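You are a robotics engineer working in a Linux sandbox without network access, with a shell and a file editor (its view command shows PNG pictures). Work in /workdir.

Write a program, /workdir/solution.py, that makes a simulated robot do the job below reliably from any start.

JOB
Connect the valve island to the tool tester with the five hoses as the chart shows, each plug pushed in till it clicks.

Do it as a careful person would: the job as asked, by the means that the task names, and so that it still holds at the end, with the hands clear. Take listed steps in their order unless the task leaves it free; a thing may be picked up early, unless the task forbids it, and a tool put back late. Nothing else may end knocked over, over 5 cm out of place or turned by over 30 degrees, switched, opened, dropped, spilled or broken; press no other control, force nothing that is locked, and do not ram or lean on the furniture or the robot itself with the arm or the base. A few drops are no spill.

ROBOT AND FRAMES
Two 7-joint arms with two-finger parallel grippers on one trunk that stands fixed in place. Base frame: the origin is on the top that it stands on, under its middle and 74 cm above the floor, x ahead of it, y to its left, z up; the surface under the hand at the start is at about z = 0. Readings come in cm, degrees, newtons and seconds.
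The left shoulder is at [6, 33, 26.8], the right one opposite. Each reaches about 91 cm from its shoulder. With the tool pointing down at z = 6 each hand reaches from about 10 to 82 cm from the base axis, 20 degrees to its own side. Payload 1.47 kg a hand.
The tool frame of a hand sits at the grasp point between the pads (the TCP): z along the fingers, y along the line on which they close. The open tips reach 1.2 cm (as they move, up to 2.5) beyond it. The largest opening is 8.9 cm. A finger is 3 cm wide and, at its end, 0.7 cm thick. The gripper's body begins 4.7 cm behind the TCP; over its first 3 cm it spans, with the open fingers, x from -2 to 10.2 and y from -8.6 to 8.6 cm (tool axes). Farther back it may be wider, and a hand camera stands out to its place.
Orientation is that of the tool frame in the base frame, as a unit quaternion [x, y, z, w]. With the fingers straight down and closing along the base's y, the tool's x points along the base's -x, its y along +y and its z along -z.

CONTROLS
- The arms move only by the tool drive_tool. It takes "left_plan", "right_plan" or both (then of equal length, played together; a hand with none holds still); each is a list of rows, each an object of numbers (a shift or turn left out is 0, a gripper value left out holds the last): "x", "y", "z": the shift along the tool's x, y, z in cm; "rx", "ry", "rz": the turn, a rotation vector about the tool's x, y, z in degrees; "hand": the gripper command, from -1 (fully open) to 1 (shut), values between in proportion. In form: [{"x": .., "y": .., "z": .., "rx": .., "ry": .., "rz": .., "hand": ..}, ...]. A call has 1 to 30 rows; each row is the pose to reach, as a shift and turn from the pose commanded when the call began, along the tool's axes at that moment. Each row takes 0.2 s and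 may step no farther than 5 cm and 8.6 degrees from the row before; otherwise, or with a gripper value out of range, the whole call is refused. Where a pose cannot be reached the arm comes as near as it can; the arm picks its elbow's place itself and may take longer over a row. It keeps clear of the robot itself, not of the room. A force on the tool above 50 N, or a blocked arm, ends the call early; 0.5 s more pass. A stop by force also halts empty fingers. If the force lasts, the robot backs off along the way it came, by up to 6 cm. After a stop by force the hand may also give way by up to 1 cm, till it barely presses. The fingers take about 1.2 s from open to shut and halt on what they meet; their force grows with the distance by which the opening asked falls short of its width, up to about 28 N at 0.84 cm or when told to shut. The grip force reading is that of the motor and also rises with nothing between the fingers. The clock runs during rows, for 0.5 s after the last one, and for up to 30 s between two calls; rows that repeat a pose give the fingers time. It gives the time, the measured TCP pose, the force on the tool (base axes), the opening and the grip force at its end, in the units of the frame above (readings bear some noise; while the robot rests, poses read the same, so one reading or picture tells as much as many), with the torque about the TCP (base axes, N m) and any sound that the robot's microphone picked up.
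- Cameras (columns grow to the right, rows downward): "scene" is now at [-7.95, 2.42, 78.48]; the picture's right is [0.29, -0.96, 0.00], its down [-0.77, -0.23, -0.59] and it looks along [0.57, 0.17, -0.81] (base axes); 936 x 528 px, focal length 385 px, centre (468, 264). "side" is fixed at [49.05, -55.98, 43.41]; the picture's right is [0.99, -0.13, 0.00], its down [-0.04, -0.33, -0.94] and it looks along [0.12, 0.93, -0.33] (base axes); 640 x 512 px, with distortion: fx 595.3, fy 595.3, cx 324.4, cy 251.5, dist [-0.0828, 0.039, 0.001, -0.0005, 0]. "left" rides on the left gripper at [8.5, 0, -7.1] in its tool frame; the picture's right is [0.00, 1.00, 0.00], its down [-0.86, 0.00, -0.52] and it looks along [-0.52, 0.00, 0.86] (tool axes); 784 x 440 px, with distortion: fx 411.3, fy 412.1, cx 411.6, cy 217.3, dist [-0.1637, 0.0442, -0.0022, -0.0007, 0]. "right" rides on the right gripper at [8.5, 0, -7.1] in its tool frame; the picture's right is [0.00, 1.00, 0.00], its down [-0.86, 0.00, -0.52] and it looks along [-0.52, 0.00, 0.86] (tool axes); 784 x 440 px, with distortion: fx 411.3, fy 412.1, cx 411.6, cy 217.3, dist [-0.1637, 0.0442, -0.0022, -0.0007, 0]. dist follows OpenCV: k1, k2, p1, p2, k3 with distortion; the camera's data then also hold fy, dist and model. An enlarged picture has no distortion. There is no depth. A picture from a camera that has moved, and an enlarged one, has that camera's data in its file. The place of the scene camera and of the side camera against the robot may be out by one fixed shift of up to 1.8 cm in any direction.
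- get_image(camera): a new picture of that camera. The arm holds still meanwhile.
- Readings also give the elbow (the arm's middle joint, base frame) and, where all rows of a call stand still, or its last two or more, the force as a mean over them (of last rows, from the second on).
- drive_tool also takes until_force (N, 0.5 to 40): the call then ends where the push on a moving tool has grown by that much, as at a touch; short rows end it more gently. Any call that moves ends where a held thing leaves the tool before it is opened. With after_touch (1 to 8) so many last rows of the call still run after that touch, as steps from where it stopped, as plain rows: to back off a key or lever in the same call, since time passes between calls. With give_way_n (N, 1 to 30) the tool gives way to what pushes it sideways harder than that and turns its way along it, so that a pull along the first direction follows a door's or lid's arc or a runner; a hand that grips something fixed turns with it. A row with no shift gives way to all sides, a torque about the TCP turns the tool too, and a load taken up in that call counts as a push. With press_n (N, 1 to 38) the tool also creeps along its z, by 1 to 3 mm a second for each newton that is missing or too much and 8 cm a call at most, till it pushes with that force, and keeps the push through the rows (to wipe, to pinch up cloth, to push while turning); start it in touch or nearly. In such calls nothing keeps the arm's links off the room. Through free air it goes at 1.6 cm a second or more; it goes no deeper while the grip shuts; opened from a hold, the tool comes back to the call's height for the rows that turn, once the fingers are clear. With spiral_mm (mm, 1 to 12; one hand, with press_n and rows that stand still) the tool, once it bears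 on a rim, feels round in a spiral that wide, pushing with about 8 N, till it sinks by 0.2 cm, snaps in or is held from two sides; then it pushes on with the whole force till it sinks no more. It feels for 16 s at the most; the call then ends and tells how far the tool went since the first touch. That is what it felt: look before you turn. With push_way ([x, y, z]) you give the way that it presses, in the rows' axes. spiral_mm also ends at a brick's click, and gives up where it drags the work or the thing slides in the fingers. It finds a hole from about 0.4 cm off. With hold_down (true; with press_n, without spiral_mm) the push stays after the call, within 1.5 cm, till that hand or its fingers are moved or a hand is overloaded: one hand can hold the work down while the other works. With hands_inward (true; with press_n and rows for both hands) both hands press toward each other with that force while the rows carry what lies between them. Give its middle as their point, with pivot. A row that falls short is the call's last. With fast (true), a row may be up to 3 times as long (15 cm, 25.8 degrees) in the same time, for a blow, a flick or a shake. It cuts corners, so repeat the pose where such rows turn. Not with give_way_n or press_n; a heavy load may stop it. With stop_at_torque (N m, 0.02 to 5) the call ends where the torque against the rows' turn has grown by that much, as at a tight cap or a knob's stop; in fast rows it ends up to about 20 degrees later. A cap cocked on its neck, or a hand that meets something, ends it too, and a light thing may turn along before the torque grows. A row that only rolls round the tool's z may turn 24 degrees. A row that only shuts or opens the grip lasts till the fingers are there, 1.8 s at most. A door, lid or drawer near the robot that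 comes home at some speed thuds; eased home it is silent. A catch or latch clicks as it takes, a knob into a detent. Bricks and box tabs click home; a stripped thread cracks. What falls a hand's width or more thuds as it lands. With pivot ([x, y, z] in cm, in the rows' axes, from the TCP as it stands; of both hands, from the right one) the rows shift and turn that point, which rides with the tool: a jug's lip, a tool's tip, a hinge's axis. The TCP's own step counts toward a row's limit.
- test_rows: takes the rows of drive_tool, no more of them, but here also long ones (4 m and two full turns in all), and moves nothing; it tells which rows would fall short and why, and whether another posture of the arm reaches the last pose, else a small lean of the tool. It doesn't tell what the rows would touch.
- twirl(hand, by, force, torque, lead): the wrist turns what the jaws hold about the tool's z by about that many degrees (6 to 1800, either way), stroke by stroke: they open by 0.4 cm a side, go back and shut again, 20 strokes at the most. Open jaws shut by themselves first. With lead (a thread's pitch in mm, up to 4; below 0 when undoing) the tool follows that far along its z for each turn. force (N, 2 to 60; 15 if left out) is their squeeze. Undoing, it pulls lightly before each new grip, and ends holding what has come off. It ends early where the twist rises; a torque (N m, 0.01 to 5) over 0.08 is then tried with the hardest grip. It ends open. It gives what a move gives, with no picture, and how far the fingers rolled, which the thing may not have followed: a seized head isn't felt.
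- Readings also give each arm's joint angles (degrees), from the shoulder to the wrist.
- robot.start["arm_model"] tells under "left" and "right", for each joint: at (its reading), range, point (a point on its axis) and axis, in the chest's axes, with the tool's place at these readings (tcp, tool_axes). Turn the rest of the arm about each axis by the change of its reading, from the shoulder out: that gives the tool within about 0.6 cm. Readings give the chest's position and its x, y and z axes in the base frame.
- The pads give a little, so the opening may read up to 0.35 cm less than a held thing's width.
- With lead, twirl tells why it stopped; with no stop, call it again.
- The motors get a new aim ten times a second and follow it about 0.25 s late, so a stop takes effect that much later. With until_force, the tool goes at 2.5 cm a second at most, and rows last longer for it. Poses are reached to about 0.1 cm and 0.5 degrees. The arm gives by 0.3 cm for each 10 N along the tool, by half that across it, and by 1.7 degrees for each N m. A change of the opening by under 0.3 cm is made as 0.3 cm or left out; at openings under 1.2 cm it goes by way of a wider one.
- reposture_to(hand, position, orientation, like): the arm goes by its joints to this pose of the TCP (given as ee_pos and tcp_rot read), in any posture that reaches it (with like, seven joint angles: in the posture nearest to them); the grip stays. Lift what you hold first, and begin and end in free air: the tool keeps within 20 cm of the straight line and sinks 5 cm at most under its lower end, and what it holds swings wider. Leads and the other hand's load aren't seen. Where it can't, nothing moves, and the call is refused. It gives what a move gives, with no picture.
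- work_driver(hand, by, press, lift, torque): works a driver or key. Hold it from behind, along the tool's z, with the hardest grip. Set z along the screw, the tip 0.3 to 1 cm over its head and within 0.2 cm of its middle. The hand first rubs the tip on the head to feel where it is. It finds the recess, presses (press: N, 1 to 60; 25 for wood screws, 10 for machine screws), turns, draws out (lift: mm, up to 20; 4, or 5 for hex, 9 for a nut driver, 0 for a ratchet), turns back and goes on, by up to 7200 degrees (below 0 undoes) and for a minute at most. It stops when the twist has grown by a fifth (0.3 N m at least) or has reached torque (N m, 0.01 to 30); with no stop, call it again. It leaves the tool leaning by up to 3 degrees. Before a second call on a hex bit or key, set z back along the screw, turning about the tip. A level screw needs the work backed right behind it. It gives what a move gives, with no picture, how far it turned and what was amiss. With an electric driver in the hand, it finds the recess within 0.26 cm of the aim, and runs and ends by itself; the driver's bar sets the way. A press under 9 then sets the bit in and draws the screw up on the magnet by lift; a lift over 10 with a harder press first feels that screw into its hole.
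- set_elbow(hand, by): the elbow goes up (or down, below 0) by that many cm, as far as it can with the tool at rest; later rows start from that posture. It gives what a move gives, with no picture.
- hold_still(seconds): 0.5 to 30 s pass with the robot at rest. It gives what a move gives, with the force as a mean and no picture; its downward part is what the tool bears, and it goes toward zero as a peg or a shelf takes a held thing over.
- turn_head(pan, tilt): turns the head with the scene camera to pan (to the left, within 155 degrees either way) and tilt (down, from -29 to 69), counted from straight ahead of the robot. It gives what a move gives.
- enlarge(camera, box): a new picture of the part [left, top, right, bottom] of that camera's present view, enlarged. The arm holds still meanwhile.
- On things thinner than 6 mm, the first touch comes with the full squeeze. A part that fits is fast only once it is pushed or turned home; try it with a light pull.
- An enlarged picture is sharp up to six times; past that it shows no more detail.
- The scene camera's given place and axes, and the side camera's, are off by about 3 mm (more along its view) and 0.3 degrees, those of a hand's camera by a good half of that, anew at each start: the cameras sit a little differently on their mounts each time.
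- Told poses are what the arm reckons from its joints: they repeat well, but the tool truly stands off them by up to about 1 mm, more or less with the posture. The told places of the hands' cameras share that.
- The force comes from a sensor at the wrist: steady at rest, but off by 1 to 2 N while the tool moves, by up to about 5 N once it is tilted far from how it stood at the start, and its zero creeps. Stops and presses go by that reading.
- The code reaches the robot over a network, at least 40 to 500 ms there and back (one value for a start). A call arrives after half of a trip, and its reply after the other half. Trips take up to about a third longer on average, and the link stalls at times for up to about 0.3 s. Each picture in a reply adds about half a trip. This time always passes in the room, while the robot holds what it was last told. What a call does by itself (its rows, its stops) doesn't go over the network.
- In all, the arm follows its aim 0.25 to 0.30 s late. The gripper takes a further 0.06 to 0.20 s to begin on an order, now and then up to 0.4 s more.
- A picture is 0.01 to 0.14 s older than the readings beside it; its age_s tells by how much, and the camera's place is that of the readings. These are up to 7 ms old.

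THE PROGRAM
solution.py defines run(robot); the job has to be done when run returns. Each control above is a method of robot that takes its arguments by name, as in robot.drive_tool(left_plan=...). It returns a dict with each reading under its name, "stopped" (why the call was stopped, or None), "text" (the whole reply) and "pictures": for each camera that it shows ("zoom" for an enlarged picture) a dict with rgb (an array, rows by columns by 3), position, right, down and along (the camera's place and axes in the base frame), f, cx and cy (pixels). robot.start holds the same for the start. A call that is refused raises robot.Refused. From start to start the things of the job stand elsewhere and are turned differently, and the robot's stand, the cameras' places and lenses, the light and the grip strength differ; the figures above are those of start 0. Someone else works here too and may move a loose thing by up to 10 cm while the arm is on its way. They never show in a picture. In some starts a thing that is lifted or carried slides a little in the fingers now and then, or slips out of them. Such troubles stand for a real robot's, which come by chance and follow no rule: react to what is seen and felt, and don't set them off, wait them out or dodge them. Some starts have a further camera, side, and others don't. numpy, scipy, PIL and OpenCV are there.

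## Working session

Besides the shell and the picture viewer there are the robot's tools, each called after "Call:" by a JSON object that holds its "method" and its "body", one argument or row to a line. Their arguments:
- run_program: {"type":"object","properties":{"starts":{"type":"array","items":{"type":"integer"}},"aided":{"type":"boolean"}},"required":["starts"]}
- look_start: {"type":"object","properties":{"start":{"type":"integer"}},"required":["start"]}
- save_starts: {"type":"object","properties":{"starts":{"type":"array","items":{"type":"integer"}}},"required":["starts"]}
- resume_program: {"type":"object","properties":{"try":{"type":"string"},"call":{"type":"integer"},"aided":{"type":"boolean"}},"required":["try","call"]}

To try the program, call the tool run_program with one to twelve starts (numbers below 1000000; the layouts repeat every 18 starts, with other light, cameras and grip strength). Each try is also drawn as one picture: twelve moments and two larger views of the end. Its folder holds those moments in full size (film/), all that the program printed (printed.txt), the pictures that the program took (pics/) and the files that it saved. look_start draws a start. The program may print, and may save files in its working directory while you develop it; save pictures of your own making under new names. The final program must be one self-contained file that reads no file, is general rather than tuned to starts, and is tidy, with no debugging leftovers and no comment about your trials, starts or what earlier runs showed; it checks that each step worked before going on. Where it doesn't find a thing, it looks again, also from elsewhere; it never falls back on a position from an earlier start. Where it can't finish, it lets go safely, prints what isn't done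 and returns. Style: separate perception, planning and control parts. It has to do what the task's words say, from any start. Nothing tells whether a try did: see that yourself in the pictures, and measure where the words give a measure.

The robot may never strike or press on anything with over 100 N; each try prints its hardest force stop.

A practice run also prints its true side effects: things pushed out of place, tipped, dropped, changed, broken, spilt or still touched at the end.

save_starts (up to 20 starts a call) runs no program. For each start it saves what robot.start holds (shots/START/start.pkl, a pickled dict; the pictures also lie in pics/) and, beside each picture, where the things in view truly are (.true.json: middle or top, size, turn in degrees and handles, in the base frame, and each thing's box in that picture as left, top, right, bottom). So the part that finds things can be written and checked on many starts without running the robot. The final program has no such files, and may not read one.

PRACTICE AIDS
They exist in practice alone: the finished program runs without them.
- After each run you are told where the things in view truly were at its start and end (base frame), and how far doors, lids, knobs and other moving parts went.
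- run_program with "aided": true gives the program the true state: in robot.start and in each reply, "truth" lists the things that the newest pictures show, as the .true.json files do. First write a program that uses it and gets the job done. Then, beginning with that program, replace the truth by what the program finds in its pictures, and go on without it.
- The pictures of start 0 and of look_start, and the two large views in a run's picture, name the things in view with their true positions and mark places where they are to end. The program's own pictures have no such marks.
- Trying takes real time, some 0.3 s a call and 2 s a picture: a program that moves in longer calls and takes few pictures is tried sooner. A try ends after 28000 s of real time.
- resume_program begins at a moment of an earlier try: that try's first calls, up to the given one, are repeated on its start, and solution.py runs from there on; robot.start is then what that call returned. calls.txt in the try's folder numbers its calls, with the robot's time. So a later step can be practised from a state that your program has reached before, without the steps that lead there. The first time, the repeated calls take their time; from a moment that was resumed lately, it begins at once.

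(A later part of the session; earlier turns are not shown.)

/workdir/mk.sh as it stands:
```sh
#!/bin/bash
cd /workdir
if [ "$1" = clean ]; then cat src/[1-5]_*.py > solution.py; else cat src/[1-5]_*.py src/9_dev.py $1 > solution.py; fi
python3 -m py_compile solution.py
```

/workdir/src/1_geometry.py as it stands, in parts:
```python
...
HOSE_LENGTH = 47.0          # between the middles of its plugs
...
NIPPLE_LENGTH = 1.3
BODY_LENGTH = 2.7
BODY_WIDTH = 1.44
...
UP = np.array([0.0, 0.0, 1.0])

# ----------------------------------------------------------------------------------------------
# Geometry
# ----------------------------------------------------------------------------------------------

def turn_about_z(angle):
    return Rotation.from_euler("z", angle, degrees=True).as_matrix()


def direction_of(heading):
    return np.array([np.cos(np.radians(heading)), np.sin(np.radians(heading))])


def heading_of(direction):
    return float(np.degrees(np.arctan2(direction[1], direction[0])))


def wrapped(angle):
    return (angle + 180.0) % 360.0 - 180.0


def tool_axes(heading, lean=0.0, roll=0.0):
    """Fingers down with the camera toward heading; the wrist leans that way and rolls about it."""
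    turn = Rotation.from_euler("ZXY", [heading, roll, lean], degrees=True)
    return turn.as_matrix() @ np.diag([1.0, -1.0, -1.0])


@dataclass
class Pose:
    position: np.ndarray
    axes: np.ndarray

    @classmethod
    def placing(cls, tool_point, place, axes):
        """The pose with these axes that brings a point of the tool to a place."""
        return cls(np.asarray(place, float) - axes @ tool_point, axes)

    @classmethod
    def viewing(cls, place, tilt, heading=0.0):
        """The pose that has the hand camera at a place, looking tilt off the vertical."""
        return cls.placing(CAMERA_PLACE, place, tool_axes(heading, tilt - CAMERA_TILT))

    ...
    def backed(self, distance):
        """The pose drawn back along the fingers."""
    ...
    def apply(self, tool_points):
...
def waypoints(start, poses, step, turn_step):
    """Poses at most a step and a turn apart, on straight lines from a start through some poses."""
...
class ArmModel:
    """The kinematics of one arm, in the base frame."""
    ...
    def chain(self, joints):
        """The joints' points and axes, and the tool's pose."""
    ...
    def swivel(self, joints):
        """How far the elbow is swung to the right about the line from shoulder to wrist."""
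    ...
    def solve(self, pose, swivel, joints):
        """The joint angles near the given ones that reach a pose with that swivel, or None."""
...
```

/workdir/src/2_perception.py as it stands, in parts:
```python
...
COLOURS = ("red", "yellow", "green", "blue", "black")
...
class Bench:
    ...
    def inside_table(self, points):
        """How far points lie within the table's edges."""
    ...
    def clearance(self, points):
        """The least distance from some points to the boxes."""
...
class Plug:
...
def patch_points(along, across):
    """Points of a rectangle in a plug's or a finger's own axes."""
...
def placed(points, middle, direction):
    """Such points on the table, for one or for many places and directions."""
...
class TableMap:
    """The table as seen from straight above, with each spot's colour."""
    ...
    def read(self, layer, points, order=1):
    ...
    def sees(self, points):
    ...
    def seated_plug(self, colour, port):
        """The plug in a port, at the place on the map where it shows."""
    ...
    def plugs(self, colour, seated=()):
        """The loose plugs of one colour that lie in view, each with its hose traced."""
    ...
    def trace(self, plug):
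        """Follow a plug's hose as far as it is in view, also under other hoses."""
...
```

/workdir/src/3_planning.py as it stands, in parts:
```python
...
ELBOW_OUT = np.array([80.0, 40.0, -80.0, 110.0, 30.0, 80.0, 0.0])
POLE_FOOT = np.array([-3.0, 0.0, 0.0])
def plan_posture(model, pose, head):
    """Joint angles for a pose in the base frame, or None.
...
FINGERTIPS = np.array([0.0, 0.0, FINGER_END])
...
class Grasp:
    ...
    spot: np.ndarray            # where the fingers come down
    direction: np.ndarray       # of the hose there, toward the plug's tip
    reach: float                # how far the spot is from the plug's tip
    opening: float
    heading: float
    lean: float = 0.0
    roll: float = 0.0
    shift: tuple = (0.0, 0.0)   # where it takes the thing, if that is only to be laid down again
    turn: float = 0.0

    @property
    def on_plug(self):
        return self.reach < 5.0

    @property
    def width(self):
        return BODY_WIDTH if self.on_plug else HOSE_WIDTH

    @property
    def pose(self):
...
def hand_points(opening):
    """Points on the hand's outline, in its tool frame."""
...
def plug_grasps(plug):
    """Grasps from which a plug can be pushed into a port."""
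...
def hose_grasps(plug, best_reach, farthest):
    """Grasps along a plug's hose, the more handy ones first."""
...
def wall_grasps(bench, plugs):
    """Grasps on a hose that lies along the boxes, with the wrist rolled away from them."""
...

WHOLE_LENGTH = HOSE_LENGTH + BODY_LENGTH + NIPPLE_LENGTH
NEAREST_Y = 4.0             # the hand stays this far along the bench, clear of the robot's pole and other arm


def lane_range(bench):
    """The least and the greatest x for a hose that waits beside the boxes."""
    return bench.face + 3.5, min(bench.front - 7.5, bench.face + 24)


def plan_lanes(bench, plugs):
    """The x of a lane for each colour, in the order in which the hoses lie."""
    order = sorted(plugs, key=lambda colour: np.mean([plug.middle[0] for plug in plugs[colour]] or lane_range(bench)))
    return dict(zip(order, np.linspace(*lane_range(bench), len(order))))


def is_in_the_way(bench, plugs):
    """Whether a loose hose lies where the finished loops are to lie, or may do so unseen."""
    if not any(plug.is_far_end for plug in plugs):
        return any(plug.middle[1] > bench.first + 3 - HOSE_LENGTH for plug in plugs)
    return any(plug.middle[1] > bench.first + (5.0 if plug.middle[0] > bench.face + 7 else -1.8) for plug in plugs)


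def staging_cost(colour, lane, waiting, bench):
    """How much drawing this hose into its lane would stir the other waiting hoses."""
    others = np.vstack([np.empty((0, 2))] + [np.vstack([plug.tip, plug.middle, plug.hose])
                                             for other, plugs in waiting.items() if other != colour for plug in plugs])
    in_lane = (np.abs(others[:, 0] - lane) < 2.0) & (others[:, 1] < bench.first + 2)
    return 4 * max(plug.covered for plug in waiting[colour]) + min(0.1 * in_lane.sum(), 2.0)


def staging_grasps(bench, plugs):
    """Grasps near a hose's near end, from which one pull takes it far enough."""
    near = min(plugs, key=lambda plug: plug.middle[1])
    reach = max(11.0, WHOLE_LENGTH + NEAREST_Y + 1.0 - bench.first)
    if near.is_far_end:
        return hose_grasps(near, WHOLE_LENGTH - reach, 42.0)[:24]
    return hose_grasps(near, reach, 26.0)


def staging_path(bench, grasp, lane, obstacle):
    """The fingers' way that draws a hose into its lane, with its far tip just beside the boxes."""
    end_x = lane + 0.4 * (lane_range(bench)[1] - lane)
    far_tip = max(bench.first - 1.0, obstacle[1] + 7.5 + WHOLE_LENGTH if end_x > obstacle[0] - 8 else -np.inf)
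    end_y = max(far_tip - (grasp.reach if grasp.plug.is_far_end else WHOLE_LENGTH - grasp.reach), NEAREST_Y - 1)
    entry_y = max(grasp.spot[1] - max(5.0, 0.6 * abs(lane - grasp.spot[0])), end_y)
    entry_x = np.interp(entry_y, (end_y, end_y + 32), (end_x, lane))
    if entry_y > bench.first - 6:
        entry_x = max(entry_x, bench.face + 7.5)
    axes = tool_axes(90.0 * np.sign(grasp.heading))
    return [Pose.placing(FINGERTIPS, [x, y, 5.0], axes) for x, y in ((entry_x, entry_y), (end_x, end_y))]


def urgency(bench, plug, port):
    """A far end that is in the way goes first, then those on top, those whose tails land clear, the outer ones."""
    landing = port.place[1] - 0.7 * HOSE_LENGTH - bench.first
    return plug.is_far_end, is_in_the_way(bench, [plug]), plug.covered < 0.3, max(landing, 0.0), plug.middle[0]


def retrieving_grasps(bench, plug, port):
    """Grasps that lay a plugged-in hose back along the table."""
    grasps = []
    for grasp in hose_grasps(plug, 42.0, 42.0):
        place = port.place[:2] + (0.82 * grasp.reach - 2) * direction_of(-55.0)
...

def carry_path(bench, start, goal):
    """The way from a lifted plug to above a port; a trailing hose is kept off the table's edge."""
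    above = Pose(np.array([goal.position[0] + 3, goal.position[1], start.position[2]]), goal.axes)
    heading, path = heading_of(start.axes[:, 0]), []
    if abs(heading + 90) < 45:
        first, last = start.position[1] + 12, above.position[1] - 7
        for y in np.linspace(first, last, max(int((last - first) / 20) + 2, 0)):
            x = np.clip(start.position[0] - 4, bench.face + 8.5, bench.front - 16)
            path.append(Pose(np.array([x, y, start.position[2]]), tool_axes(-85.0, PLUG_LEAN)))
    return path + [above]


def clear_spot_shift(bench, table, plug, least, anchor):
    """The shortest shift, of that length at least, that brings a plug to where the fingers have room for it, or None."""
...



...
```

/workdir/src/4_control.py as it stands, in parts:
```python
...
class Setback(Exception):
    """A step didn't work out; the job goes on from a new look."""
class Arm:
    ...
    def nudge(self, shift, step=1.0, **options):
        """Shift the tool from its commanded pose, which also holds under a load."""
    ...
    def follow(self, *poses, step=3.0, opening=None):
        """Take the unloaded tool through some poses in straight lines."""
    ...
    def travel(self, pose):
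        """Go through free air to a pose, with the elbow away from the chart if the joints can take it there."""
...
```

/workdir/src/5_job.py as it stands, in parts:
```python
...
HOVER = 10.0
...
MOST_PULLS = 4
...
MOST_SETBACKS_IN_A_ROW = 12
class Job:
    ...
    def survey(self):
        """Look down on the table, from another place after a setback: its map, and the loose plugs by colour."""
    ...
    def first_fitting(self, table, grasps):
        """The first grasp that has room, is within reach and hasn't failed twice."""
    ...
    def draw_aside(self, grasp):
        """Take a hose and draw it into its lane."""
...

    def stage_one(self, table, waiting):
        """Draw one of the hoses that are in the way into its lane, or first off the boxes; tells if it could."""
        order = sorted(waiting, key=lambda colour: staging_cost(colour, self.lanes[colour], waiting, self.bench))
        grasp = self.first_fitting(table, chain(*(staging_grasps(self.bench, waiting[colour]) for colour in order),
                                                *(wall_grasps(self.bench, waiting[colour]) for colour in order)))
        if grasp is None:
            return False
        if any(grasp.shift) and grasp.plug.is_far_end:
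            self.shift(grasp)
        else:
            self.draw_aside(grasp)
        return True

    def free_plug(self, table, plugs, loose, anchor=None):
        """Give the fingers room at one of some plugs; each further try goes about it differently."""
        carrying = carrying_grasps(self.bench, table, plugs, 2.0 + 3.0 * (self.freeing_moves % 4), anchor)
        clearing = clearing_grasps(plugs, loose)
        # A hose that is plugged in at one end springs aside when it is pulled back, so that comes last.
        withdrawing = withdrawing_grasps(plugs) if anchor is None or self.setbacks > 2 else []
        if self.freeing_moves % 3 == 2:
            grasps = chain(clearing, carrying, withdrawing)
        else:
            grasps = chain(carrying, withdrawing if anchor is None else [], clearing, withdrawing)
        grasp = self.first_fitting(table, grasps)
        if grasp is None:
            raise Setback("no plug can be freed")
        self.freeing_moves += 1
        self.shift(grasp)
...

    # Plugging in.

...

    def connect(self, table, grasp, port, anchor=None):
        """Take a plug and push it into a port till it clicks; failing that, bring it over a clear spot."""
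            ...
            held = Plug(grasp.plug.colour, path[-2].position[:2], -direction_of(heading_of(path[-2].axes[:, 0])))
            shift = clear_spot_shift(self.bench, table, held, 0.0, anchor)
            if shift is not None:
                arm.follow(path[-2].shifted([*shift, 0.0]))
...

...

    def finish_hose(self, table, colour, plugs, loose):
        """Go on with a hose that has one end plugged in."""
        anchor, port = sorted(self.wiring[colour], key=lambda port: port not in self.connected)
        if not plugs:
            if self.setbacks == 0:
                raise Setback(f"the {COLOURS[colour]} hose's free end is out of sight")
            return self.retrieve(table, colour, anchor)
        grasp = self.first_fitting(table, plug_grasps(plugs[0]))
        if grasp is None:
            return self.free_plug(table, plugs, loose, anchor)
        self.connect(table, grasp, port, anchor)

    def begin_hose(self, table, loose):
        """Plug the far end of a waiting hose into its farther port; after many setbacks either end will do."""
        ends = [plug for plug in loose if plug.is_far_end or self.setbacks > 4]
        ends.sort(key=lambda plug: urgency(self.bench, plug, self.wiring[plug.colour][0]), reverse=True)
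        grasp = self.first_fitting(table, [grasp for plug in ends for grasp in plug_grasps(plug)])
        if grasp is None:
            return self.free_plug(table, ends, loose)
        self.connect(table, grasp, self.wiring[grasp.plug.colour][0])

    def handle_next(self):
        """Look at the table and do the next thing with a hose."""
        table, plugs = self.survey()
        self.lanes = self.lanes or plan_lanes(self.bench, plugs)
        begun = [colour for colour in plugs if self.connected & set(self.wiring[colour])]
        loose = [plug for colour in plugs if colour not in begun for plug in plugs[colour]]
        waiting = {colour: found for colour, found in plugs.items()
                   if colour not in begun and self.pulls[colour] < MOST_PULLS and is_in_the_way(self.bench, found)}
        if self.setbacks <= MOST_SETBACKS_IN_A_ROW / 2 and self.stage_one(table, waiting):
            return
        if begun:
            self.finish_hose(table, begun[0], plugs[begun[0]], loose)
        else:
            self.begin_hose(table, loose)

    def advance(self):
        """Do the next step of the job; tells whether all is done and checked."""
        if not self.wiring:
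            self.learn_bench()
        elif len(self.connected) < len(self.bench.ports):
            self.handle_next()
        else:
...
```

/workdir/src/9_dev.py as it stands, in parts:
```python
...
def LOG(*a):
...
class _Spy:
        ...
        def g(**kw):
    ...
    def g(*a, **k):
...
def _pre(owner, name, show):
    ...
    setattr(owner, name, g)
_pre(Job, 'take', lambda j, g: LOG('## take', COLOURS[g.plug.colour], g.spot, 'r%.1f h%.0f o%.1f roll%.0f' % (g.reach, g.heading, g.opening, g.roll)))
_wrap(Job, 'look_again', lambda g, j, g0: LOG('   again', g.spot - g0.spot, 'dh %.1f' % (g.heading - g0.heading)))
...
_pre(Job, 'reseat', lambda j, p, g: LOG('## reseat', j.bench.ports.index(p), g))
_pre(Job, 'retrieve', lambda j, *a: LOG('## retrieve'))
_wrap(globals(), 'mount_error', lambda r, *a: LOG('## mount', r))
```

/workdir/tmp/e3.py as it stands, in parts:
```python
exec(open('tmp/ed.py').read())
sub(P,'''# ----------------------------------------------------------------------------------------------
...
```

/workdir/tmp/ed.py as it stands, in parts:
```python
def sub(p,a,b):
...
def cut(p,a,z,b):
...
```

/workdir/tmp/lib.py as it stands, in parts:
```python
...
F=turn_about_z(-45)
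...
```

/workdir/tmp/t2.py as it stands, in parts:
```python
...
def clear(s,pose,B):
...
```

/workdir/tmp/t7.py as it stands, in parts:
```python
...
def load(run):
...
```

```bash
cd /workdir && cp -r src src_019 && cat tmp/ed.py && cat > tmp/e1.py <<'E'
exec(open('tmp/ed.py').read())
cut(L,'WHOLE_LENGTH = HOSE_LENGTH','def lane_range',
'''WHOLE_LENGTH = HOSE_LENGTH + BODY_LENGTH + NIPPLE_LENGTH
DRAG_HEIGHT = 5.0
LONGEST_STUB = 15.0         # so much of a hose may stick out of the fingers without hanging down


def nearest_y(x):
    """How near the hand may come along the bench, clear of the robot's pole and its other arm."""
    return max(18.5 - 0.8 * x, 3.0)


def outline(plugs):
    """Points along all that is in view of some plugs and their hoses."""
    return np.vstack([np.empty((0, 2))] + [np.vstack([plug.tip, plug.middle, plug.hose]) for plug in plugs])


''')
cut(L,'def plan_lanes','def is_in_the_way',
'''def plan_lanes(bench, plugs):
    """The x of a lane for each colour, in the order in which the hoses lie beside the boxes."""
    def place(colour):
        points = outline(plugs[colour])
        if not len(points):
            return np.mean(lane_range(bench))
        return points[points[:, 1] < max(bench.first + 2, points[:, 1].min() + 5), 0].mean()

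    return dict(zip(sorted(plugs, key=place), np.linspace(*lane_range(bench), len(plugs))))


''')
cut(L,'def staging_cost','def carry_path',
'''def staging_cost(colour, lane, waiting, bench):
    """How much drawing this hose into its lane would stir the other waiting hoses."""
    others = outline(plug for other, plugs in waiting.items() if other != colour for plug in plugs)
    in_lane = (np.abs(others[:, 0] - lane) < 2.0) & (others[:, 1] < bench.first + 2)
    return 4 * max(plug.covered for plug in waiting[colour]) + min(0.1 * in_lane.sum(), 2.0)


def lies_on_top(table, plugs):
    """Whether a hose lies on or against others, but under none; dragged, its far plug would catch on them."""
    beside = outline(plugs)[:, None] + [(offset, 0.0) for offset in (-1.0, -0.6, 0.6, 1.0)]
    return (table.others(plugs[0].colour, beside) > 0.5).sum() > 5 and all(plug.covered < 0.3 for plug in plugs)


def staging_grasps(bench, table, plugs, lane):
    """Grasps near a hose's near end, from which it is lifted off other hoses, or else drawn far enough."""
    near = min(plugs, key=lambda plug: plug.middle[1])
    reach = max(11.0, WHOLE_LENGTH + nearest_y(lane) + 2.0 - bench.first)
    if near.is_far_end:
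        return hose_grasps(near, WHOLE_LENGTH - reach, 42.0)[:24]
    lifting = hose_grasps(near, reach, LONGEST_STUB) if lies_on_top(table, plugs) else []
    return [replace(grasp, hoisted=True) for grasp in lifting] + hose_grasps(near, reach, 28.0)


def staging_path(bench, grasp, lane, obstacle):
    """The fingers' way that brings a hose into its lane, with its far tip just beside the boxes."""
    trail = grasp.reach if grasp.plug.is_far_end else WHOLE_LENGTH - grasp.reach
    far_tip = max(bench.first - 1.0, obstacle[1] + 7.5 + WHOLE_LENGTH if lane > obstacle[0] - 8 else -np.inf)
    end_y = max(far_tip - trail, nearest_y(lane))
    if grasp.hoisted:
        # The hose hangs free, and is then laid down from its far tip on.
        arc = (trail - 2.0) * direction_of(np.array([80.0, 55.0, 30.0])).T
        places = [(*grasp.spot, arc[0, 1])] + [(lane, end_y + trail - back, height) for back, height in arc]
    else:
        entry_y = max(grasp.spot[1] - max(5.0, 0.6 * abs(lane - grasp.spot[0])), end_y)
        places = [(max(lane, bench.face + 7.5) if entry_y > bench.first - 6 else lane, entry_y, DRAG_HEIGHT),
                  (lane, np.clip(bench.first - 12, end_y, entry_y), DRAG_HEIGHT)]
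    axes = tool_axes(90.0 * np.sign(grasp.heading))
    return [Pose.placing(FINGERTIPS, place, axes) for place in places + [(lane, end_y, DRAG_HEIGHT)]]


def urgency(bench, plug):
    """A far end that is in the way goes first, then those on top; the outer ones leave room for their tails."""
    return plug.is_far_end, is_in_the_way(bench, [plug]), plug.covered < 0.3, plug.middle[0]


''')
sub(L,'''    turn: float = 0.0

''','''    turn: float = 0.0
    hoisted: bool = False       # whether the whole hose is lifted off the table

''')
cut(L,'def clear_spot_shift',None,'') if False else None
s=open(L).read()
s=s[:s.index('def clear_spot_shift')]+'''# ----------------------------------------------------------------------------------------------
# Planning: making room at a plug
# ----------------------------------------------------------------------------------------------

TAIL_BENDS = (92.0, 99.0, 86.0, 106.0, 113.0, 120.0)


def has_room(bench, table, plug):
    """Whether a plug, if it lay there, would be well on the table and have plenty of room for the fingers."""
    grasp = replace(plug_grasps(plug)[0], opening=5.0)
    room = placed(patch_points((-4, 4, 17), np.linspace(-3.2, 3.2, 15)), plug.middle, plug.direction)
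    return (bench.inside_table(plug.middle) > 4.5 and table.sees(room).all()
            and table.others(plug.colour, room).max() < 0.5
            and bench.clearance(grasp.pose.apply(hand_points(grasp.opening))) > 0.5)


def clear_spot_shift(bench, table, plug, least):
    """The shortest shift, of that length at least, that brings a plug to where it has room, or None."""
    shifts = np.array([(dx, dy) for dx in np.arange(-14, 14.1, 1.0) for dy in np.arange(0, 14.1, 1.0)])
    for shift in shifts[np.argsort(np.linalg.norm(shifts, axis=1))]:
        if np.linalg.norm(shift) > least and has_room(bench, table, replace(plug, middle=plug.middle + shift)):
            return shift
    return None


def carrying_grasps(bench, table, plug, least):
    """Grasps that carry the plug of a loose hose by that hose to a clear spot."""
    shift = clear_spot_shift(bench, table, plug, least)
    if shift is None:
        return []
    return [replace(grasp, shift=shift) for grasp in hose_grasps(plug, 8.0, 20.0)
            if shift[0] <= 0 or bench.inside_table(grasp.spot + shift) > 5.0]


def tail_course(port, bend, reach):
    """Place and direction of a hose, so far from its free tip, that curves from a port toward the robot."""
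    lengths = np.arange(0.0, WHOLE_LENGTH - NIPPLE_LENGTH - reach, 0.1)
    part = np.clip((lengths - 3.2) / (HOSE_LENGTH - 3.8), 0, 1)
    directions = direction_of(-bend * part * (2 - part)).T
    return port.place[:2] + 0.097 * directions.sum(axis=0), directions[-1]


def tail_grasps(bench, table, seated, free_ends, port):
    """Grasps that lay a hose which is plugged in at one end along the table, with its free plug in the clear."""
    spots = [(bend, Plug(seated.colour, *tail_course(port, bend, NIPPLE_LENGTH + BODY_LENGTH / 2)))
             for bend in TAIL_BENDS]
    bends = [bend for bend, spot in spots if has_room(bench, table, spot)
             and all(np.linalg.norm(spot.middle - plug.middle) > 1.5 for plug in free_ends)]
    if free_ends:
        grasps = [(grasp, grasp.reach, grasp.direction) for grasp in hose_grasps(free_ends[0], 9.0, 30.0)]
    else:
        bends = bends or TAIL_BENDS
        grasps = [(grasp, WHOLE_LENGTH - grasp.reach, -grasp.direction) for grasp in hose_grasps(seated, 42.0, 42.0)
                  if grasp.reach > 18 and bench.inside_table(grasp.spot) > 2.0 and abs(grasp.heading) < 100]
    for grasp, reach, outward in grasps if bends else ():
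        place, direction = tail_course(port, bends[0], reach)
        turn = wrapped(heading_of(direction) - heading_of(outward))
        if abs(grasp.heading + turn) < 135:
            yield replace(grasp, shift=place - grasp.spot, turn=turn)


def clearing_grasps(bench, plug, loose):
    """Grasps that move the loose hoses which crowd a plug toward the boxes."""
    for other in loose:
        distances = np.linalg.norm(outline([other]) - plug.middle, axis=1)
        if other.colour != plug.colour and distances.min() < 4.5:
            for grasp in hose_grasps(other, max(distances.argmin() * TableMap.TRACE_STEP + 4, 8.0), 30.0):
                goal = max(min(grasp.spot[0], plug.middle[0]) - 6.0, bench.face + 4.0)
                if grasp.spot[0] - goal > 2.0:
                    yield replace(grasp, shift=(goal - grasp.spot[0], 0.0))
'''
open(L,'w').write(s)

cut(J,'    def stage_one','    # Plugging in.',
'''    def stage_one(self, table, waiting):
        """Bring one of the hoses that are in the way into its lane, or first off the boxes; tells if it could."""
        bench, lanes = self.bench, self.lanes
        order = sorted(waiting, key=lambda colour: staging_cost(colour, lanes[colour], waiting, bench))
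        grasps = chain(*(staging_grasps(bench, table, waiting[colour], lanes[colour]) for colour in order),
                       *(wall_grasps(bench, waiting[colour]) for colour in order))
        grasp = self.first_fitting(table, grasps)
        if grasp is None:
            return False
        if any(grasp.shift) and grasp.plug.is_far_end:
            self.shift(grasp)
        else:
            self.draw_aside(grasp)
        return True

    def slide(self, plug, shift):
        """Set the shut fingers on a plug that they have no room to take, and slide it along the table."""
        arm = self.arm
        grasp = replace(plug_grasps(plug)[0], reach=NIPPLE_LENGTH + BODY_LENGTH / 2, lean=0.0, spot=plug.middle)
        pose = Pose.placing(FINGERTIPS, [*plug.middle, BODY_WIDTH], grasp.pose.axes)
        arm.travel(pose.backed(HOVER))
        arm.follow(pose.backed(2.0), opening=0.0)
        arm.nudge(-2.6 * UP, step=0.25, until_force=3.0)
        arm.nudge([*shift, 0.0], step=0.5)
        arm.nudge(2.0 * UP)

''')
cut(J,'    def finish_hose','    def handle_next',
'''    def finish_hose(self, table, colour, plugs, loose):
        """Go on with a hose that has one end plugged in: plug in its other end, or first lay that in the clear."""
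        anchor, port = sorted(self.wiring[colour], key=lambda port: port not in self.connected)
        if not plugs and self.setbacks == 0:
            raise Setback(f"the {COLOURS[colour]} hose's free end is out of sight")
        grasp = self.first_fitting(table, plug_grasps(plugs[0]) if plugs else [])
        if grasp is not None:
            return self.connect(table, grasp, port)
        seated = table.seated_plug(colour, anchor)
        table.trace(seated)
        ways = [tail_grasps(self.bench, table, seated, plugs, anchor),
                clearing_grasps(self.bench, plugs[0], loose) if plugs else []]
        grasp = self.first_fitting(table, chain(*(ways[::-1] if self.freeing_moves % 3 == 2 else ways)))
        if grasp is None:
            raise Setback(f"the {COLOURS[colour]} hose's free end can't be reached")
        self.freeing_moves += 1
        self.shift(grasp)

    def begin_hose(self, table, loose):
        """Plug the far end of a waiting hose into its farther port; after many setbacks either end will do."""
        ends = [plug for plug in loose if plug.is_far_end or self.setbacks > 4]
        for plug in sorted(ends, key=lambda plug: urgency(self.bench, plug), reverse=True):
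            grasp = self.first_fitting(table, plug_grasps(plug))
            if grasp is not None:
                return self.connect(table, grasp, self.wiring[plug.colour][0])
            grasp = self.first_fitting(table, carrying_grasps(self.bench, table, plug, 2.0))
            if grasp is not None and self.freeing_moves < 4:
                self.freeing_moves += 1
                return self.shift(grasp)
        raise Setback("no plug can be freed")

''')
sub(J,'def connect(self, table, grasp, port, anchor=None):','def connect(self, table, grasp, port):')
sub(J,'''            shift = clear_spot_shift(self.bench, table, held, 0.0, anchor)
''','''            shift = clear_spot_shift(self.bench, table, held, 0.0)
''')
sub(D,"_pre(Job, 'retrieve', lambda j, *a: LOG('## retrieve'))\n","_pre(Job, 'slide', lambda j, p, s: LOG('## slide', COLOURS[p.colour], p.middle, s))\n")
sub(D,"'r%.1f h%.0f o%.1f roll%.0f' % (g.reach, g.heading, g.opening, g.roll)","'r%.1f h%.0f' % (g.reach, g.heading), 'roll%.0f' % g.roll if g.roll else '', 'HOIST' if g.hoisted else ''")
E
python3 tmp/e1.py && cat > tmp/x2.py <<'E'
class _Done(Exception): pass
def _bh(self, table, loose):
    far = sorted([p for p in loose if p.is_far_end], key=lambda p: p.middle[0])
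    LOG('## staged', [(COLOURS[p.colour], p.middle.round(1).tolist()) for p in far])
    self.slide(far[2], 6 * far[2].direction)
    self.slide(far[4], np.array([3.0, 0]))
    self.slide(far[0], np.array([-3.0, 0]) if far[0].middle[0] > 13 else -4 * far[0].direction)
    t, pl = self.survey()
    far = sorted([p for v in pl.values() for p in v if p.is_far_end], key=lambda p: p.middle[0])
    LOG('## slid', [(COLOURS[p.colour], p.middle.round(1).tolist()) for p in far])
    raise _Done()
Job.begin_hose = _bh
E
./mk.sh tmp/x2.py; python3 tmp/names.py
```

```text
def sub(p,a,b):
    s=open(p).read(); assert s.count(a)==1,(p,a,s.count(a)); open(p,'w').write(s.replace(a,b))
def cut(p,a,z,b):
    s=open(p).read(); i=s.index(a); j=s.index(z,i) if z else len(s); open(p,'w').write(s[:i]+b+s[j:])
G,P,L,C,J,D=['/workdir/src/'+n for n in ('1_geometry.py','2_perception.py','3_planning.py','4_control.py','5_job.py','9_dev.py')]
undefined set()
unused []
```

```bash
cd /workdir && cat > tmp/t9.py <<'E'
exec(open('/workdir/tmp/t10.py').read().split("if __name__")[0]); exec(open('/workdir/src/3_planning.py').read())
def board(s):
    d=json.load(open(f'shots/{s}/pics/000_scene.true.json'))
    t=[t for t in d['things'] if 'chart' in t['name']][0]
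    c=np.array(t['centre'])@F;u=np.r_[direction_of(t['yaw']+45),0];n=np.array([u[1],-u[0],0])
    return np.array([c+a*u+b*(np.array([0,0,16.8])-6.5*n) for a in np.linspace(-21,21,43) for b in np.linspace(-1,1,30)])
st=pickle.load(open('shots/2/start.pkl','rb'));m=ArmModel(st['arm_model']['left'],np.array(st['chest position']))
head=np.array(st['pictures']['scene']['position'])
pp=lambda p: plan_posture(m,Pose(F@p.position,F@p.axes),head)
def clear(q,B):
    p=m.chain(q)[0][[1,3,5]]@F
    L=np.vstack([np.linspace(p[0],p[1],15)[3:],np.linspace(p[1],p[2],15)])
    return float(np.linalg.norm(L[:,None]-B,axis=-1).min())
if __name__=='__main__':
  B=board(8)
  for first,lane,spot,reach,h in ((38.3,10.4,(11,31),14,True),(43.3,27.7,(28,40),12,True),(43.3,10.4,(11,45),20,False),(38.3,10.4,(11,45),25,False)):
    g=Grasp(Plug(0,np.array(spot),np.array([0,-1.])), np.array(spot,float), np.array([0,-1.]), reach, 1.7, 90,hoisted=h)
    last=(g.pose.backed(5).position,pp(g.pose.backed(5)));print(first,lane,spot)
    for p in waypoints(g.pose.backed(5),staging_path(bench(first),g,lane,np.array([27.6,-19])),7,25):
        q=pp(p);p=p.position
        if q is None: print(p,None);continue
        P=np.array([m.chain(last[1]*(1-u)+q*u)[2].position@F-(last[0]*(1-u)+p*u) for u in np.linspace(0,1,11)])
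        print('  ',p,q.round(0),'sw %.0f'%m.swivel(q),abs(P).max(0),'%.1f'%clear(q,B));last=(p,q)
E
python3 tmp/t9.py
```

```text
38.3 10.4 (11, 31)
   [11.   31.   13.39] [ 156.   51. -119.  154.   48.   66.   45.] sw 48 [0.17 0.14 0.13] 11.1
   [11.   31.   19.29] [ 153.   58. -126.  148.   44.   79.   44.] sw 56 [0.19 0.07 0.05] 11.5
   [11.   31.   25.18] [ 154.   56. -133.  141.   37.   86.   46.] sw 56 [0.17 0.11 0.04] 11.4
   [11.   31.   31.07] [ 153.   54. -139.  132.   32.   93.   48.] sw 56 [0.15 0.1  0.02] 11.1
   [11.   31.   36.97] [ 152.   50. -142.  121.   29.  101.   49.] sw 56 [0.14 0.09 0.  ] 10.8
   [10.7  36.05 36.97] [ 141.   50. -141.  121.   29.  100.   40.] sw 56 [0.11 0.01 0.  ] 10.6
   [10.4  41.1  36.97] [ 136.   44. -140.  119.   27.   97.   36.] sw 48 [0.07 0.01 0.03] 10.0
   [10.4  36.44 35.04] [ 141.   51. -140.  124.   30.   98.   38.] sw 56 [0.07 0.06 0.02] 10.7
   [10.4  31.77 33.1 ] [ 152.   53. -141.  129.   31.   96.   47.] sw 56 [0.1  0.03 0.  ] 11.0
   [10.4  27.1  31.17] [ 155.   59. -138.  132.   35.   97.   50.] sw 64 [0.07 0.06 0.03] 11.6
   [10.4  23.69 27.45] [ 162.   61. -134.  138.   39.   93.   56.] sw 64 [0.1  0.05 0.01] 11.8
   [10.4  20.28 23.72] [ 35. -36.  20. 145.  12.  69.  92.] sw 16 [ 7.91  5.41 18.32] 8.4
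   [10.4  16.87 20.  ] [ 51. -30.  13. 149.   7.  61. 104.] sw 8 [0.13 0.09 0.08] 7.4
   [10.4  14.64 15.83] [ 52. -25.  17. 152.   9.  52. 107.] sw 8 [0.1  0.03 0.01] 7.2
   [10.4  12.41 11.67] [ 72. -16.  -0. 154.  -0.  42. 117.] sw 0 [0.14 0.02 0.18] 6.2
   [10.4  10.18  7.5 ] [ 75.  -8.   1. 154.   0.  33. 120.] sw 0 [0.09 0.03 0.02] 6.4
43.3 27.7 (28, 40)
   [28.   40.   13.79] [101.  39. -81. 118.  44.  63.  44.] sw 40 [0.15 0.21 0.09] 8.8
   [28.   40.   20.08] [105.  43. -92. 113.  45.  75.  43.] sw 48 [0.06 0.2  0.11] 9.2
   [28.   40.   26.36] [106.  41. -98. 106.  41.  83.  45.] sw 48 [0.16 0.06 0.01] 9.0
   [28.   40.   32.65] [ 100.   50. -106.   95.   48.   99.   41.] sw 64 [0.02 0.38 0.15] 9.2
   [28.   40.   38.94] [  96.   45. -107.   83.   45.  107.   43.] sw 64 [0.17 0.06 0.02] 8.6
   [27.7  35.88 38.94] [ 103.   45. -109.   86.   44.  106.   47.] sw 64 [0.04 0.02 0.  ] 9.1
   [27.7  30.94 36.89] [ 118.   36. -105.   93.   34.   96.   59.] sw 48 [0.03 0.13 0.22] 9.0
   [27.7  26.01 34.85] [ 126.   37. -106.   97.   35.   93.   64.] sw 48 [0.08 0.01 0.  ] 9.4
   [27.7  21.08 32.81] [ 135.   32. -102.  100.   31.   87.   74.] sw 40 [0.07 0.08 0.02] 9.2
   [27.7  17.47 28.87] [138.  33. -99. 105.  33.  82.  77.] sw 40 [0.08 0.04 0.01] 9.5
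   [27.7  13.86 24.94] [139.  28. -91. 109.  29.  74.  85.] sw 32 [0.1  0.15 0.08] 9.1
   [27.7  10.26 21.  ] [134.  22. -77. 111.  24.  65.  93.] sw 24 [0.09 0.18 0.21] 8.7
   [27.7   7.94 16.5 ] [119.  18. -56. 114.  18.  57. 100.] sw 16 [0.06 0.22 0.35] 8.3
   [27.7   5.62 12.  ] [112.  22. -45. 114.  20.  51. 101.] sw 16 [0.07 0.03 0.08] 8.6
   [27.7  3.3  7.5] [ 91.  24. -20. 114.  12.  44. 109.] sw 8 [0.03 0.26 0.29] 8.3
43.3 10.4 (11, 45)
   [14.3 40.   7.5] [124.  32. -97. 148.  46.  46.  36.] sw 32 [0.1  0.09 0.  ] 9.0
   [12.35 35.65  7.5 ] [ 141.   33. -106.  155.   46.   46.   41.] sw 32 [0.06 0.04 0.02] 9.4
   [10.4 31.3  7.5] [ 153.   41. -109.  159.   53.   51.   44.] sw 40 [0.03 0.05 0.06] 10.4
   [10.4  24.63  7.5 ] [ 163.   49. -106.  158.   59.   58.   53.] sw 48 [0.17 0.01 0.05] 11.2
   [10.4  17.97  7.5 ] [ 63. -14.   0. 160.   0.  33. 108.] sw 0 [12.35  4.4  10.13] 6.3
   [10.4 11.3  7.5] [ 74.  -9.   0. 155.   0.  33. 119.] sw 0 [0.18 0.06 0.03] 6.4
38.3 10.4 (11, 45)
   [14.3 40.   7.5] [124.  32. -97. 148.  46.  46.  36.] sw 32 [0.1  0.09 0.  ] 9.0
   [13.   35.43  7.5 ] [ 140.   32. -104.  153.   46.   46.   42.] sw 32 [0.07 0.04 0.02] 9.4
   [11.7  30.87  7.5 ] [ 150.   41. -106.  156.   54.   51.   45.] sw 40 [0.01 0.04 0.04] 10.3
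   [10.4 26.3  7.5] [ 160.   49. -106.  158.   59.   58.   49.] sw 48 [0.03 0.03 0.01] 11.2
   [10.4 21.3  7.5] [ 57. -16.  -0. 162.   0.  34. 102.] sw 0 [12.81  3.71 10.07] 6.4
   [10.4 16.3  7.5] [ 66. -13.   0. 159.   0.  33. 111.] sw 0 [0.1  0.03 0.01] 6.3
   [10.4 11.3  7.5] [ 74.  -9.   0. 155.   0.  33. 119.] sw 0 [0.1  0.03 0.02] 6.4
```

```bash
cd /workdir && cat > tmp/t12.py <<'E'
__name__='x';exec(open('/workdir/tmp/t9.py').read())
print(m.limits.T)
B=board(8)
def feas(pose):
    pose=Pose(F@pose.position,F@pose.axes)
    pole, joints = np.linspace(POLE_FOOT, head, 30), ELBOW_OUT;o=''
    for swivel in range(64, -25, -8):
        joints = m.solve(pose, swivel, joints)
        if joints is None: return o+'?'
        shoulder, elbow, wrist = m.chain(joints)[0][[1, 3, 5]]
        links = np.vstack([np.linspace(shoulder, elbow, 10), np.linspace(elbow, wrist, 10)])
        if joints[0] < 0: joints = wrapped(joints * (1, -1, 1, 1, 1, 1, 1) + (180, 0, 180, 0, 0, 0, 0))
        bad=np.flatnonzero(~((joints > m.limits[:, 0] + 8) & (joints < m.limits[:, 1] - 10)))
        o+= 'P' if np.linalg.norm(links[:, None] - pole, axis=-1).min() <= 16.0 else 'abcdefg'[bad[0]] if len(bad) else 'F' if joints[2]>=20 else str(min(9,int(clear(joints,B))))
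    return o
for z in (7.5,25):
  for y in range(48,8,-4):
    print(z,y,*[feas(Pose(np.array([x,y,z]),tool_axes(90))).ljust(13) for x in (10.4,12,14.7,19)])
E
python3 tmp/t12.py; sed -n '/^class ArmModel/,$p' src/1_geometry.py
```

```text
[[-175. -116. -175.   -3. -175.  -95. -175.]
 [ 175.  118.  175.  181.  175.  178.  175.]]
7.5 48 PPP887765544  PPP887765443  PP9887665433  PP9877654332 
7.5 44 PPPP88766544  PPPP88765544  PPP987765443  PPP887665432 
7.5 40 PPPP987a6554  PPPP98766544  PPPP88765543  PPPP88765432 
7.5 36 PPP9988F6554  PPPP987a6544  PPPP98766543  PPPP8876?    
7.5 32 PPP998aF6554  PPP998aF6544  PPPP987a6543  PPPP9876?    
7.5 28 PP99aaFF6554  PPP99aaF6543  PPP9987F6543  PPPP9876?    
7.5 24 PP9aaaFF6543  PP99aaFF6543  PPP998aF6543  PPPP9877?    
7.5 20 PPaaaFFF6543  PPPaaaFF6543  PPPP98aF6543  PPPP9887?    
7.5 16 PPPPaFFF6543  PPPPaaFF6543  PPPP9aaF6543  PPPPP9876a43 
7.5 12 PPPPPFFF6543  PPPPPaFF6543  PPPPPaaa6543  PPPPPP876Faa 
25 48 PPP9988a7766  PPP9888a7666  PPP9887a6655  PP9887766544 
25 44 PPP999a87766  PPP998a77766  PPP9988a7665  PPP9887a6554 
25 40 PPP99aa87776  PPP999a87766  PPP998a77665  PPP9887a6654 
25 36 PP99aa988776  PP999aF87766  PP999aa77665  PPP998aF6654 
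25 32 P99aaF987766  P999aFF87766  PP99aaF77665  PP9998aF6654 
25 28 P9aaFF887766  P99aaFF87665  PP9aaFF77655  PP999aF76554 
25 24 9aaFFF887665  P9aaFFF77655  PP9aaFF76654  PP99aaFF6544 
25 20 PaFFFF877654  PaaFFFF76654  PPaaFFF76554  PPP9aFFF6543 
25 16 PPFFFFF76554  PPFFFFF76543  PPPFFFF76543  PPPaaFFF6543 
25 12 PPPFFFF76543  PPPPFFF76543  PPPPFFF76543  PPPPaFFF6543 
class ArmModel:
    """The kinematics of one arm, in the base frame."""

    def __init__(self, model, chest):
        self.home = np.array(model["at"], float)
        self.limits = np.array(model["range"], float)
        self.points = np.array(model["point"], float) + chest
        self.axes = np.array(model["axis"], float)
        self.axes /= np.linalg.norm(self.axes, axis=1, keepdims=True)
        self.tool = Pose(np.array(model["tcp"], float) + chest,
                         Rotation.from_matrix(np.array(model["tool_axes"]).T).as_matrix())

    def chain(self, joints):
        """The joints' points and axes, and the tool's pose."""
        turns = Rotation.from_rotvec(self.axes * np.radians(joints - self.home)[:, None]).as_matrix()
        rotation, shift, points, axes = np.eye(3), np.zeros(3), [], []
        for point, axis, turn in zip(self.points, self.axes, turns):
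            points.append(rotation @ point + shift)
            axes.append(rotation @ axis)
            shift = shift + rotation @ (point - turn @ point)
            rotation = rotation @ turn
        tool = Pose(rotation @ self.tool.position + shift, rotation @ self.tool.axes)
        return np.array(points), np.array(axes), tool

    def swivel(self, joints):
        """How far the elbow is swung to the right about the line from shoulder to wrist."""
        shoulder, elbow, wrist = self.chain(joints)[0][[1, 3, 5]]
        line = (wrist - shoulder) / np.linalg.norm(wrist - shoulder)
        top = UP - line * line[2]
        return np.degrees(np.arctan2((elbow - shoulder) @ np.cross(line, top), (elbow - shoulder) @ top))

    def solve(self, pose, swivel, joints):
        """The joint angles near the given ones that reach a pose with that swivel, or None."""
        joints = np.array(joints, float)
        for _ in range(60):
            points, axes, tool = self.chain(joints)
            present = self.swivel(joints)
            error = np.r_[pose.position - tool.position,
                          30 * Rotation.from_matrix(pose.axes @ tool.axes.T).as_rotvec(),
                          20 * np.radians(wrapped(swivel - present))]
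            if np.abs(error).max() < 0.05:
                return wrapped(joints)
            jacobian = np.zeros((7, 7))
            jacobian[:3] = np.cross(axes, tool.position - points).T
            jacobian[3:6] = 30 * axes.T
            for joint in range(4):
                jacobian[6, joint] = 2000 * (self.swivel(joints + 0.01 * np.eye(7)[joint]) - present)
            step = np.degrees(np.linalg.solve(jacobian.T @ jacobian + np.eye(7), jacobian.T @ error))
            joints += step * min(1.0, 15 / np.abs(step).max())
        return None
```

```bash
cd /workdir && cat > tmp/t12.py <<'E'
__name__='x';exec(open('/workdir/tmp/t9.py').read())
def jump(poses):
    qs=[pp(p) for p in poses]
    if any(q is None for q in qs): return 99
    return max(np.linalg.norm(m.chain((a+b)/2)[2].position@F-(p.position+r.position)/2) for a,b,p,r in zip(qs,qs[1:],poses,poses[1:]))
for x in (10.8,14,17.4,20.8,24.3):
    o=[]
    for ey in (3,7,11,15,19,23,27):
        trail=38;arc=(trail-2)*direction_of(np.array([80.,55,30])).T
        ps=[Pose.placing(FINGERTIPS,(x,ey+trail-b,h),tool_axes(92)) for b,h in arc]+[Pose.placing(FINGERTIPS,(x,ey,5),tool_axes(92))]
        lo=[Pose.placing(FINGERTIPS,(x,y,5),tool_axes(92)) for y in (36,ey)]
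        o.append('%d:%.1f/%.1f'%(ey,jump(waypoints(ps[0],ps[1:],7,25)),jump(lo[:1]+waypoints(lo[0],lo[1:],7,25))))
    print(x,*o)
E
python3 tmp/t12.py
```

```text
10.8 3:99.0/99.0 7:18.9/16.0 11:19.1/15.9 15:18.7/16.1 19:19.7/16.0 23:0.4/0.2 27:0.4/0.1
14 3:99.0/99.0 7:18.5/10.2 11:18.5/12.7 15:18.7/12.6 19:16.8/0.1 23:0.4/0.2 27:0.4/0.1
17.4 3:16.5/2.9 7:16.7/1.5 11:16.1/0.7 15:0.4/0.2 19:0.3/0.1 23:0.4/0.1 27:0.4/0.1
20.8 3:12.9/0.5 7:0.5/0.4 11:0.6/0.4 15:0.4/0.2 19:0.4/0.1 23:0.2/0.1 27:0.4/0.1
24.3 3:0.5/0.4 7:0.5/0.4 11:0.5/0.4 15:0.3/0.2 19:0.4/0.2 23:0.3/0.1 27:0.3/0.1
```

```bash
cd /workdir && cat > tmp/e2.py <<'E'
exec(open('tmp/ed.py').read())
cut(L,'def nearest_y','def outline','''def nearest_y(x):
    """How near the hand may come along the bench before the robot's own body cramps the arm."""
    return np.interp(x, (11.0, 14.0, 17.4, 20.0), (24.0, 19.0, 6.0, 3.0))


def lane_end(bench, lane):
    """The x at which the hand ends a pull: the lanes draw together, all but the one at the foot of the boxes."""
    return lane + (0.21 * (lane_range(bench)[1] - lane) if lane > bench.face + 5 else 0.5)


''')
cut(L,'def is_in_the_way','def staging_cost','''def is_in_the_way(bench, plugs):
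    """Whether a loose hose lies where the finished loops are to lie, or may do so unseen."""
    if not any(plug.is_far_end for plug in plugs):
        return any(plug.middle[1] > bench.first + 3 - HOSE_LENGTH for plug in plugs)
    return any(plug.middle[1] > bench.first + (5.0 if plug.middle[0] > bench.face + 7 else -1.8) for plug in plugs)


def is_tucked_away(bench, plugs):
    """Whether a hose lies at the foot of the boxes, where the loops arch over it, with its near end well out."""
    x, y = outline(plugs).T
    return len(y) > 0 and y.min() < bench.first - 18 and np.all(x[y > bench.first - 2] < bench.face + 8.5)


''')
sub(L,"reach = max(11.0, WHOLE_LENGTH + nearest_y(lane) + 2.0 - bench.first)",
"reach = WHOLE_LENGTH + nearest_y(lane_end(bench, lane)) + 2.0 - bench.first\n    reach = 12.0 if reach > 24 else max(reach, 11.0)")
cut(L,'    far_tip = max(bench.first - 1.0','def urgency','''    end_x = lane_end(bench, lane)
    far_tip = max(bench.first - 1.0, obstacle[1] + 7.5 + WHOLE_LENGTH if end_x > obstacle[0] - 8 else -np.inf)
    end_y = min(max(far_tip - trail, nearest_y(end_x)), max(grasp.spot[1], nearest_y(end_x)))

    def on_lane(y, height=DRAG_HEIGHT):
        return np.interp(y, (end_y, end_y + trail), (end_x, lane)), y, height

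    if grasp.hoisted:
        # The hose hangs free, and is then laid down from its far tip on.
        landing = max(end_y, nearest_y(end_x - 3.7))
        arc = (trail - 2.0) * direction_of(np.array([80.0, 55.0, 30.0])).T
        places = [(*grasp.spot, arc[0, 1]), *(on_lane(landing + trail - back, height) for back, height in arc),
                  on_lane(landing)]
    else:
        x, y, height = on_lane(max(grasp.spot[1] - max(5.0, 0.6 * abs(lane - grasp.spot[0])), end_y))
        places = [(max(x, bench.face + 7.5) if y > bench.first - 6 else x, y, height),
                  on_lane(np.clip(bench.first - 12, end_y, y))]
    axes = tool_axes(90.0 * np.sign(grasp.heading) + heading_of((trail, end_x - lane)))
    return [Pose.placing(FINGERTIPS, place, axes) for place in places + [on_lane(end_y)]]


''')
sub(J,'''        self.lanes = self.lanes or plan_lanes(self.bench, plugs)
''','''        self.lanes = self.lanes or plan_lanes(self.bench, plugs)
''')
cut(J,'    def handle_next','    def advance','''    def handle_next(self):
        """Look at the table and do the next thing with a hose."""
        bench = self.bench
        table, plugs = self.survey()
        begun = [colour for colour in plugs if self.connected & set(self.wiring[colour])]
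        waiting = {colour: found for colour, found in plugs.items() if colour not in begun}
        alone = len(plugs) == 1
        if alone or not self.lanes:
            self.lanes = plan_lanes(bench, plugs)
        in_the_way = {colour: found for colour, found in waiting.items()
                      if self.pulls[colour] < MOST_PULLS and is_in_the_way(bench, found)
                      and (alone or self.lanes[colour] > bench.face + 5 or not is_tucked_away(bench, found))}
        if self.setbacks <= MOST_SETBACKS_IN_A_ROW / 2 and self.stage_one(table, in_the_way):
            return
        if begun:
            self.finish_hose(table, begun[0], plugs[begun[0]], list(chain(*waiting.values())))
        else:
            self.begin_hose(table, [plug for found in waiting.values() if alone or not is_tucked_away(bench, found)
                                    for plug in found])

''')
sub(L,'''    return dict(zip(sorted(plugs, key=place), np.linspace(*lane_range(bench), len(plugs))))''',
'''    lanes = np.linspace(*lane_range(bench), len(plugs)) if len(plugs) > 1 else [bench.face + 9]
    return dict(zip(sorted(plugs, key=place), lanes))''')
s=open('tmp/x2.py').read().replace('far[4]','far[-1]').replace('far[2]','far[1]')
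open('tmp/x2.py','w').write(s)
E
python3 tmp/e2.py; ./mk.sh tmp/x2.py; python3 tmp/names.py; python3 tmp/t9.py | cut -c1-100 | awk '{print}' | sed -n '1,60p' | awk '/^[0-9]/{print;next}{n=split($0,a,"]"); print a[1],a[3],a[4]}' | head -50
```

```text
undefined set()
unused []
38.3 10.4 (11, 31)
   [11.   31.   13.39  sw 48 [0.17 0.14 0.13  11.1
   [11.   31.   19.29  sw 56 [0.19 0.07 0.05  11.5
   [11.   31.   25.18  sw 56 [0.17 0.11 0.04  11.4
   [11.   31.   31.07  sw 56 [0.15 0.1  0.02  11.1
   [11.   31.   36.97  sw 56 [0.14 0.09 0.    10.8
   [10.87 36.98 36.97  sw 48 [0.11 0.01 0.03  10.2
   [10.74 42.96 36.97  sw 48 [0.15 0.04 0.01  9.8
   [10.61 48.94 36.97  sw 56 [0.12 0.13 0.15  9.3
   [10.48 54.92 36.97  sw 64 [0.12 0.13 0.19  8.4
   [10.55 50.26 35.04  sw 56 [0.06 0.05 0.16  9.2
   [10.61 45.59 33.1   sw 40 [0.04 0.13 0.41  9.5
   [10.67 40.92 31.17  sw 48 [0.08 0.07 0.02  10.3
   [10.72 37.51 27.45  sw 48 [0.1  0.04 0.01  10.7
   [10.76 34.1  23.72  sw 48 [0.11 0.04 0.01  10.9
   [10.81 30.69 20.    sw 56 [0.09 0.17 0.04  11.6
   [10.84 28.46 15.83  sw 56 [0.11 0.07 0.03  11.7
   [10.87 26.23 11.67  sw 56 [0.12 0.06 0.02  11.7
   [10.9 24.   7.5  sw 48 [0.12 0.11 0.06  11.2
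   [10.9 24.   7.5  sw 48 [0. 0. 0.  11.2
43.3 27.7 (28, 40)
   [28.   40.   13.79  sw 40 [0.15 0.21 0.09  8.8
   [28.   40.   20.08  sw 48 [0.06 0.2  0.11  9.2
   [28.   40.   26.36  sw 48 [0.16 0.06 0.01  9.0
   [28.   40.   32.65  sw 64 [0.02 0.38 0.15  9.2
   [28.   40.   38.94  sw 64 [0.17 0.06 0.02  8.6
   [27.7  35.88 38.94  sw 64 [0.04 0.02 0.01  9.1
   [27.69 30.94 36.89  sw 48 [0.03 0.13 0.22  9.0
   [27.69 26.01 34.85  sw 48 [0.08 0.01 0.    9.4
   [27.69 21.08 32.81  sw 40 [0.07 0.08 0.02  9.2
   [27.69 17.47 28.87  sw 40 [0.08 0.04 0.01  9.5
   [27.68 13.86 24.94  sw 32 [0.1  0.14 0.08  9.1
   [27.68 10.26 21.    sw 24 [0.09 0.18 0.21  8.7
   [27.68  7.94 16.5   sw 16 [0.06 0.22 0.35  8.3
   [27.68  5.62 12.    sw 16 [0.07 0.03 0.08  8.6
   [27.68  3.3   7.5   sw 8 [0.03 0.26 0.29  8.3
   [27.68  3.3   7.5   sw 8 [0.01 0.01 0.02  8.3
43.3 10.4 (11, 45)
   [14.3 40.   7.5  sw 32 [0.1  0.09 0.    9.0
   [12.54 35.65  7.5   sw 32 [0.06 0.04 0.02  9.4
   [10.78 31.3   7.5   sw 40 [0.03 0.05 0.05  10.4
   [10.84 27.65  7.5   sw 48 [0.04 0.01 0.04  11.1
   [10.9 24.   7.5  sw 48 [0.06 0.01 0.    11.2
38.3 10.4 (11, 45)
   [14.3 40.   7.5  sw 32 [0.1  0.09 0.    9.0
   [13.15 35.43  7.5   sw 32 [0.07 0.04 0.01  9.4
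   [12.   30.87  7.5   sw 40 [0.   0.03 0.04  10.3
   [10.86 26.3   7.5   sw 48 [0.03 0.02 0.01  11.1
   [10.9 24.   7.5  sw 48 [0.02 0.   0.    11.2
```

```bash
cd /workdir && cat > tmp/e3.py <<'E'
exec(open('tmp/ed.py').read())
cut(J,'    def handle_next','    def advance','''    def handle_next(self):
        """Look at the table and do the next thing with a hose."""
        bench = self.bench
        table, plugs = self.survey()
        if len(plugs) == 1 or not self.lanes:
            self.lanes = plan_lanes(bench, plugs)
        begun = [colour for colour in plugs if self.connected & set(self.wiring[colour])]
        waiting = {colour: found for colour, found in plugs.items() if colour not in begun
                   and not (is_innermost(bench, self.lanes[colour]) and is_tucked_away(bench, found))}
        in_the_way = {colour: found for colour, found in waiting.items()
                      if self.pulls[colour] < MOST_PULLS and is_in_the_way(bench, found)}
        if self.setbacks <= MOST_SETBACKS_IN_A_ROW / 2 and self.stage_one(table, in_the_way):
            return
        loose = list(chain(*waiting.values()))
        if begun:
            self.finish_hose(table, begun[0], plugs[begun[0]], loose)
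        else:
            self.begin_hose(table, loose)

''')
cut(L,'def lane_end','def outline','''def is_innermost(bench, lane):
    """Whether a lane runs along the foot of the boxes; its hose waits there till the others are done."""
    return lane < bench.face + 5


def lane_end(bench, lane):
    """The x at which the hand ends a pull: the lanes draw together, away from the robot's pole."""
    return lane + (0.5 if is_innermost(bench, lane) else 0.21 * (lane_range(bench)[1] - lane))


''')
E
python3 tmp/e3.py; ./mk.sh tmp/x2.py; python3 tmp/names.py
```

```text
undefined set()
unused []
```

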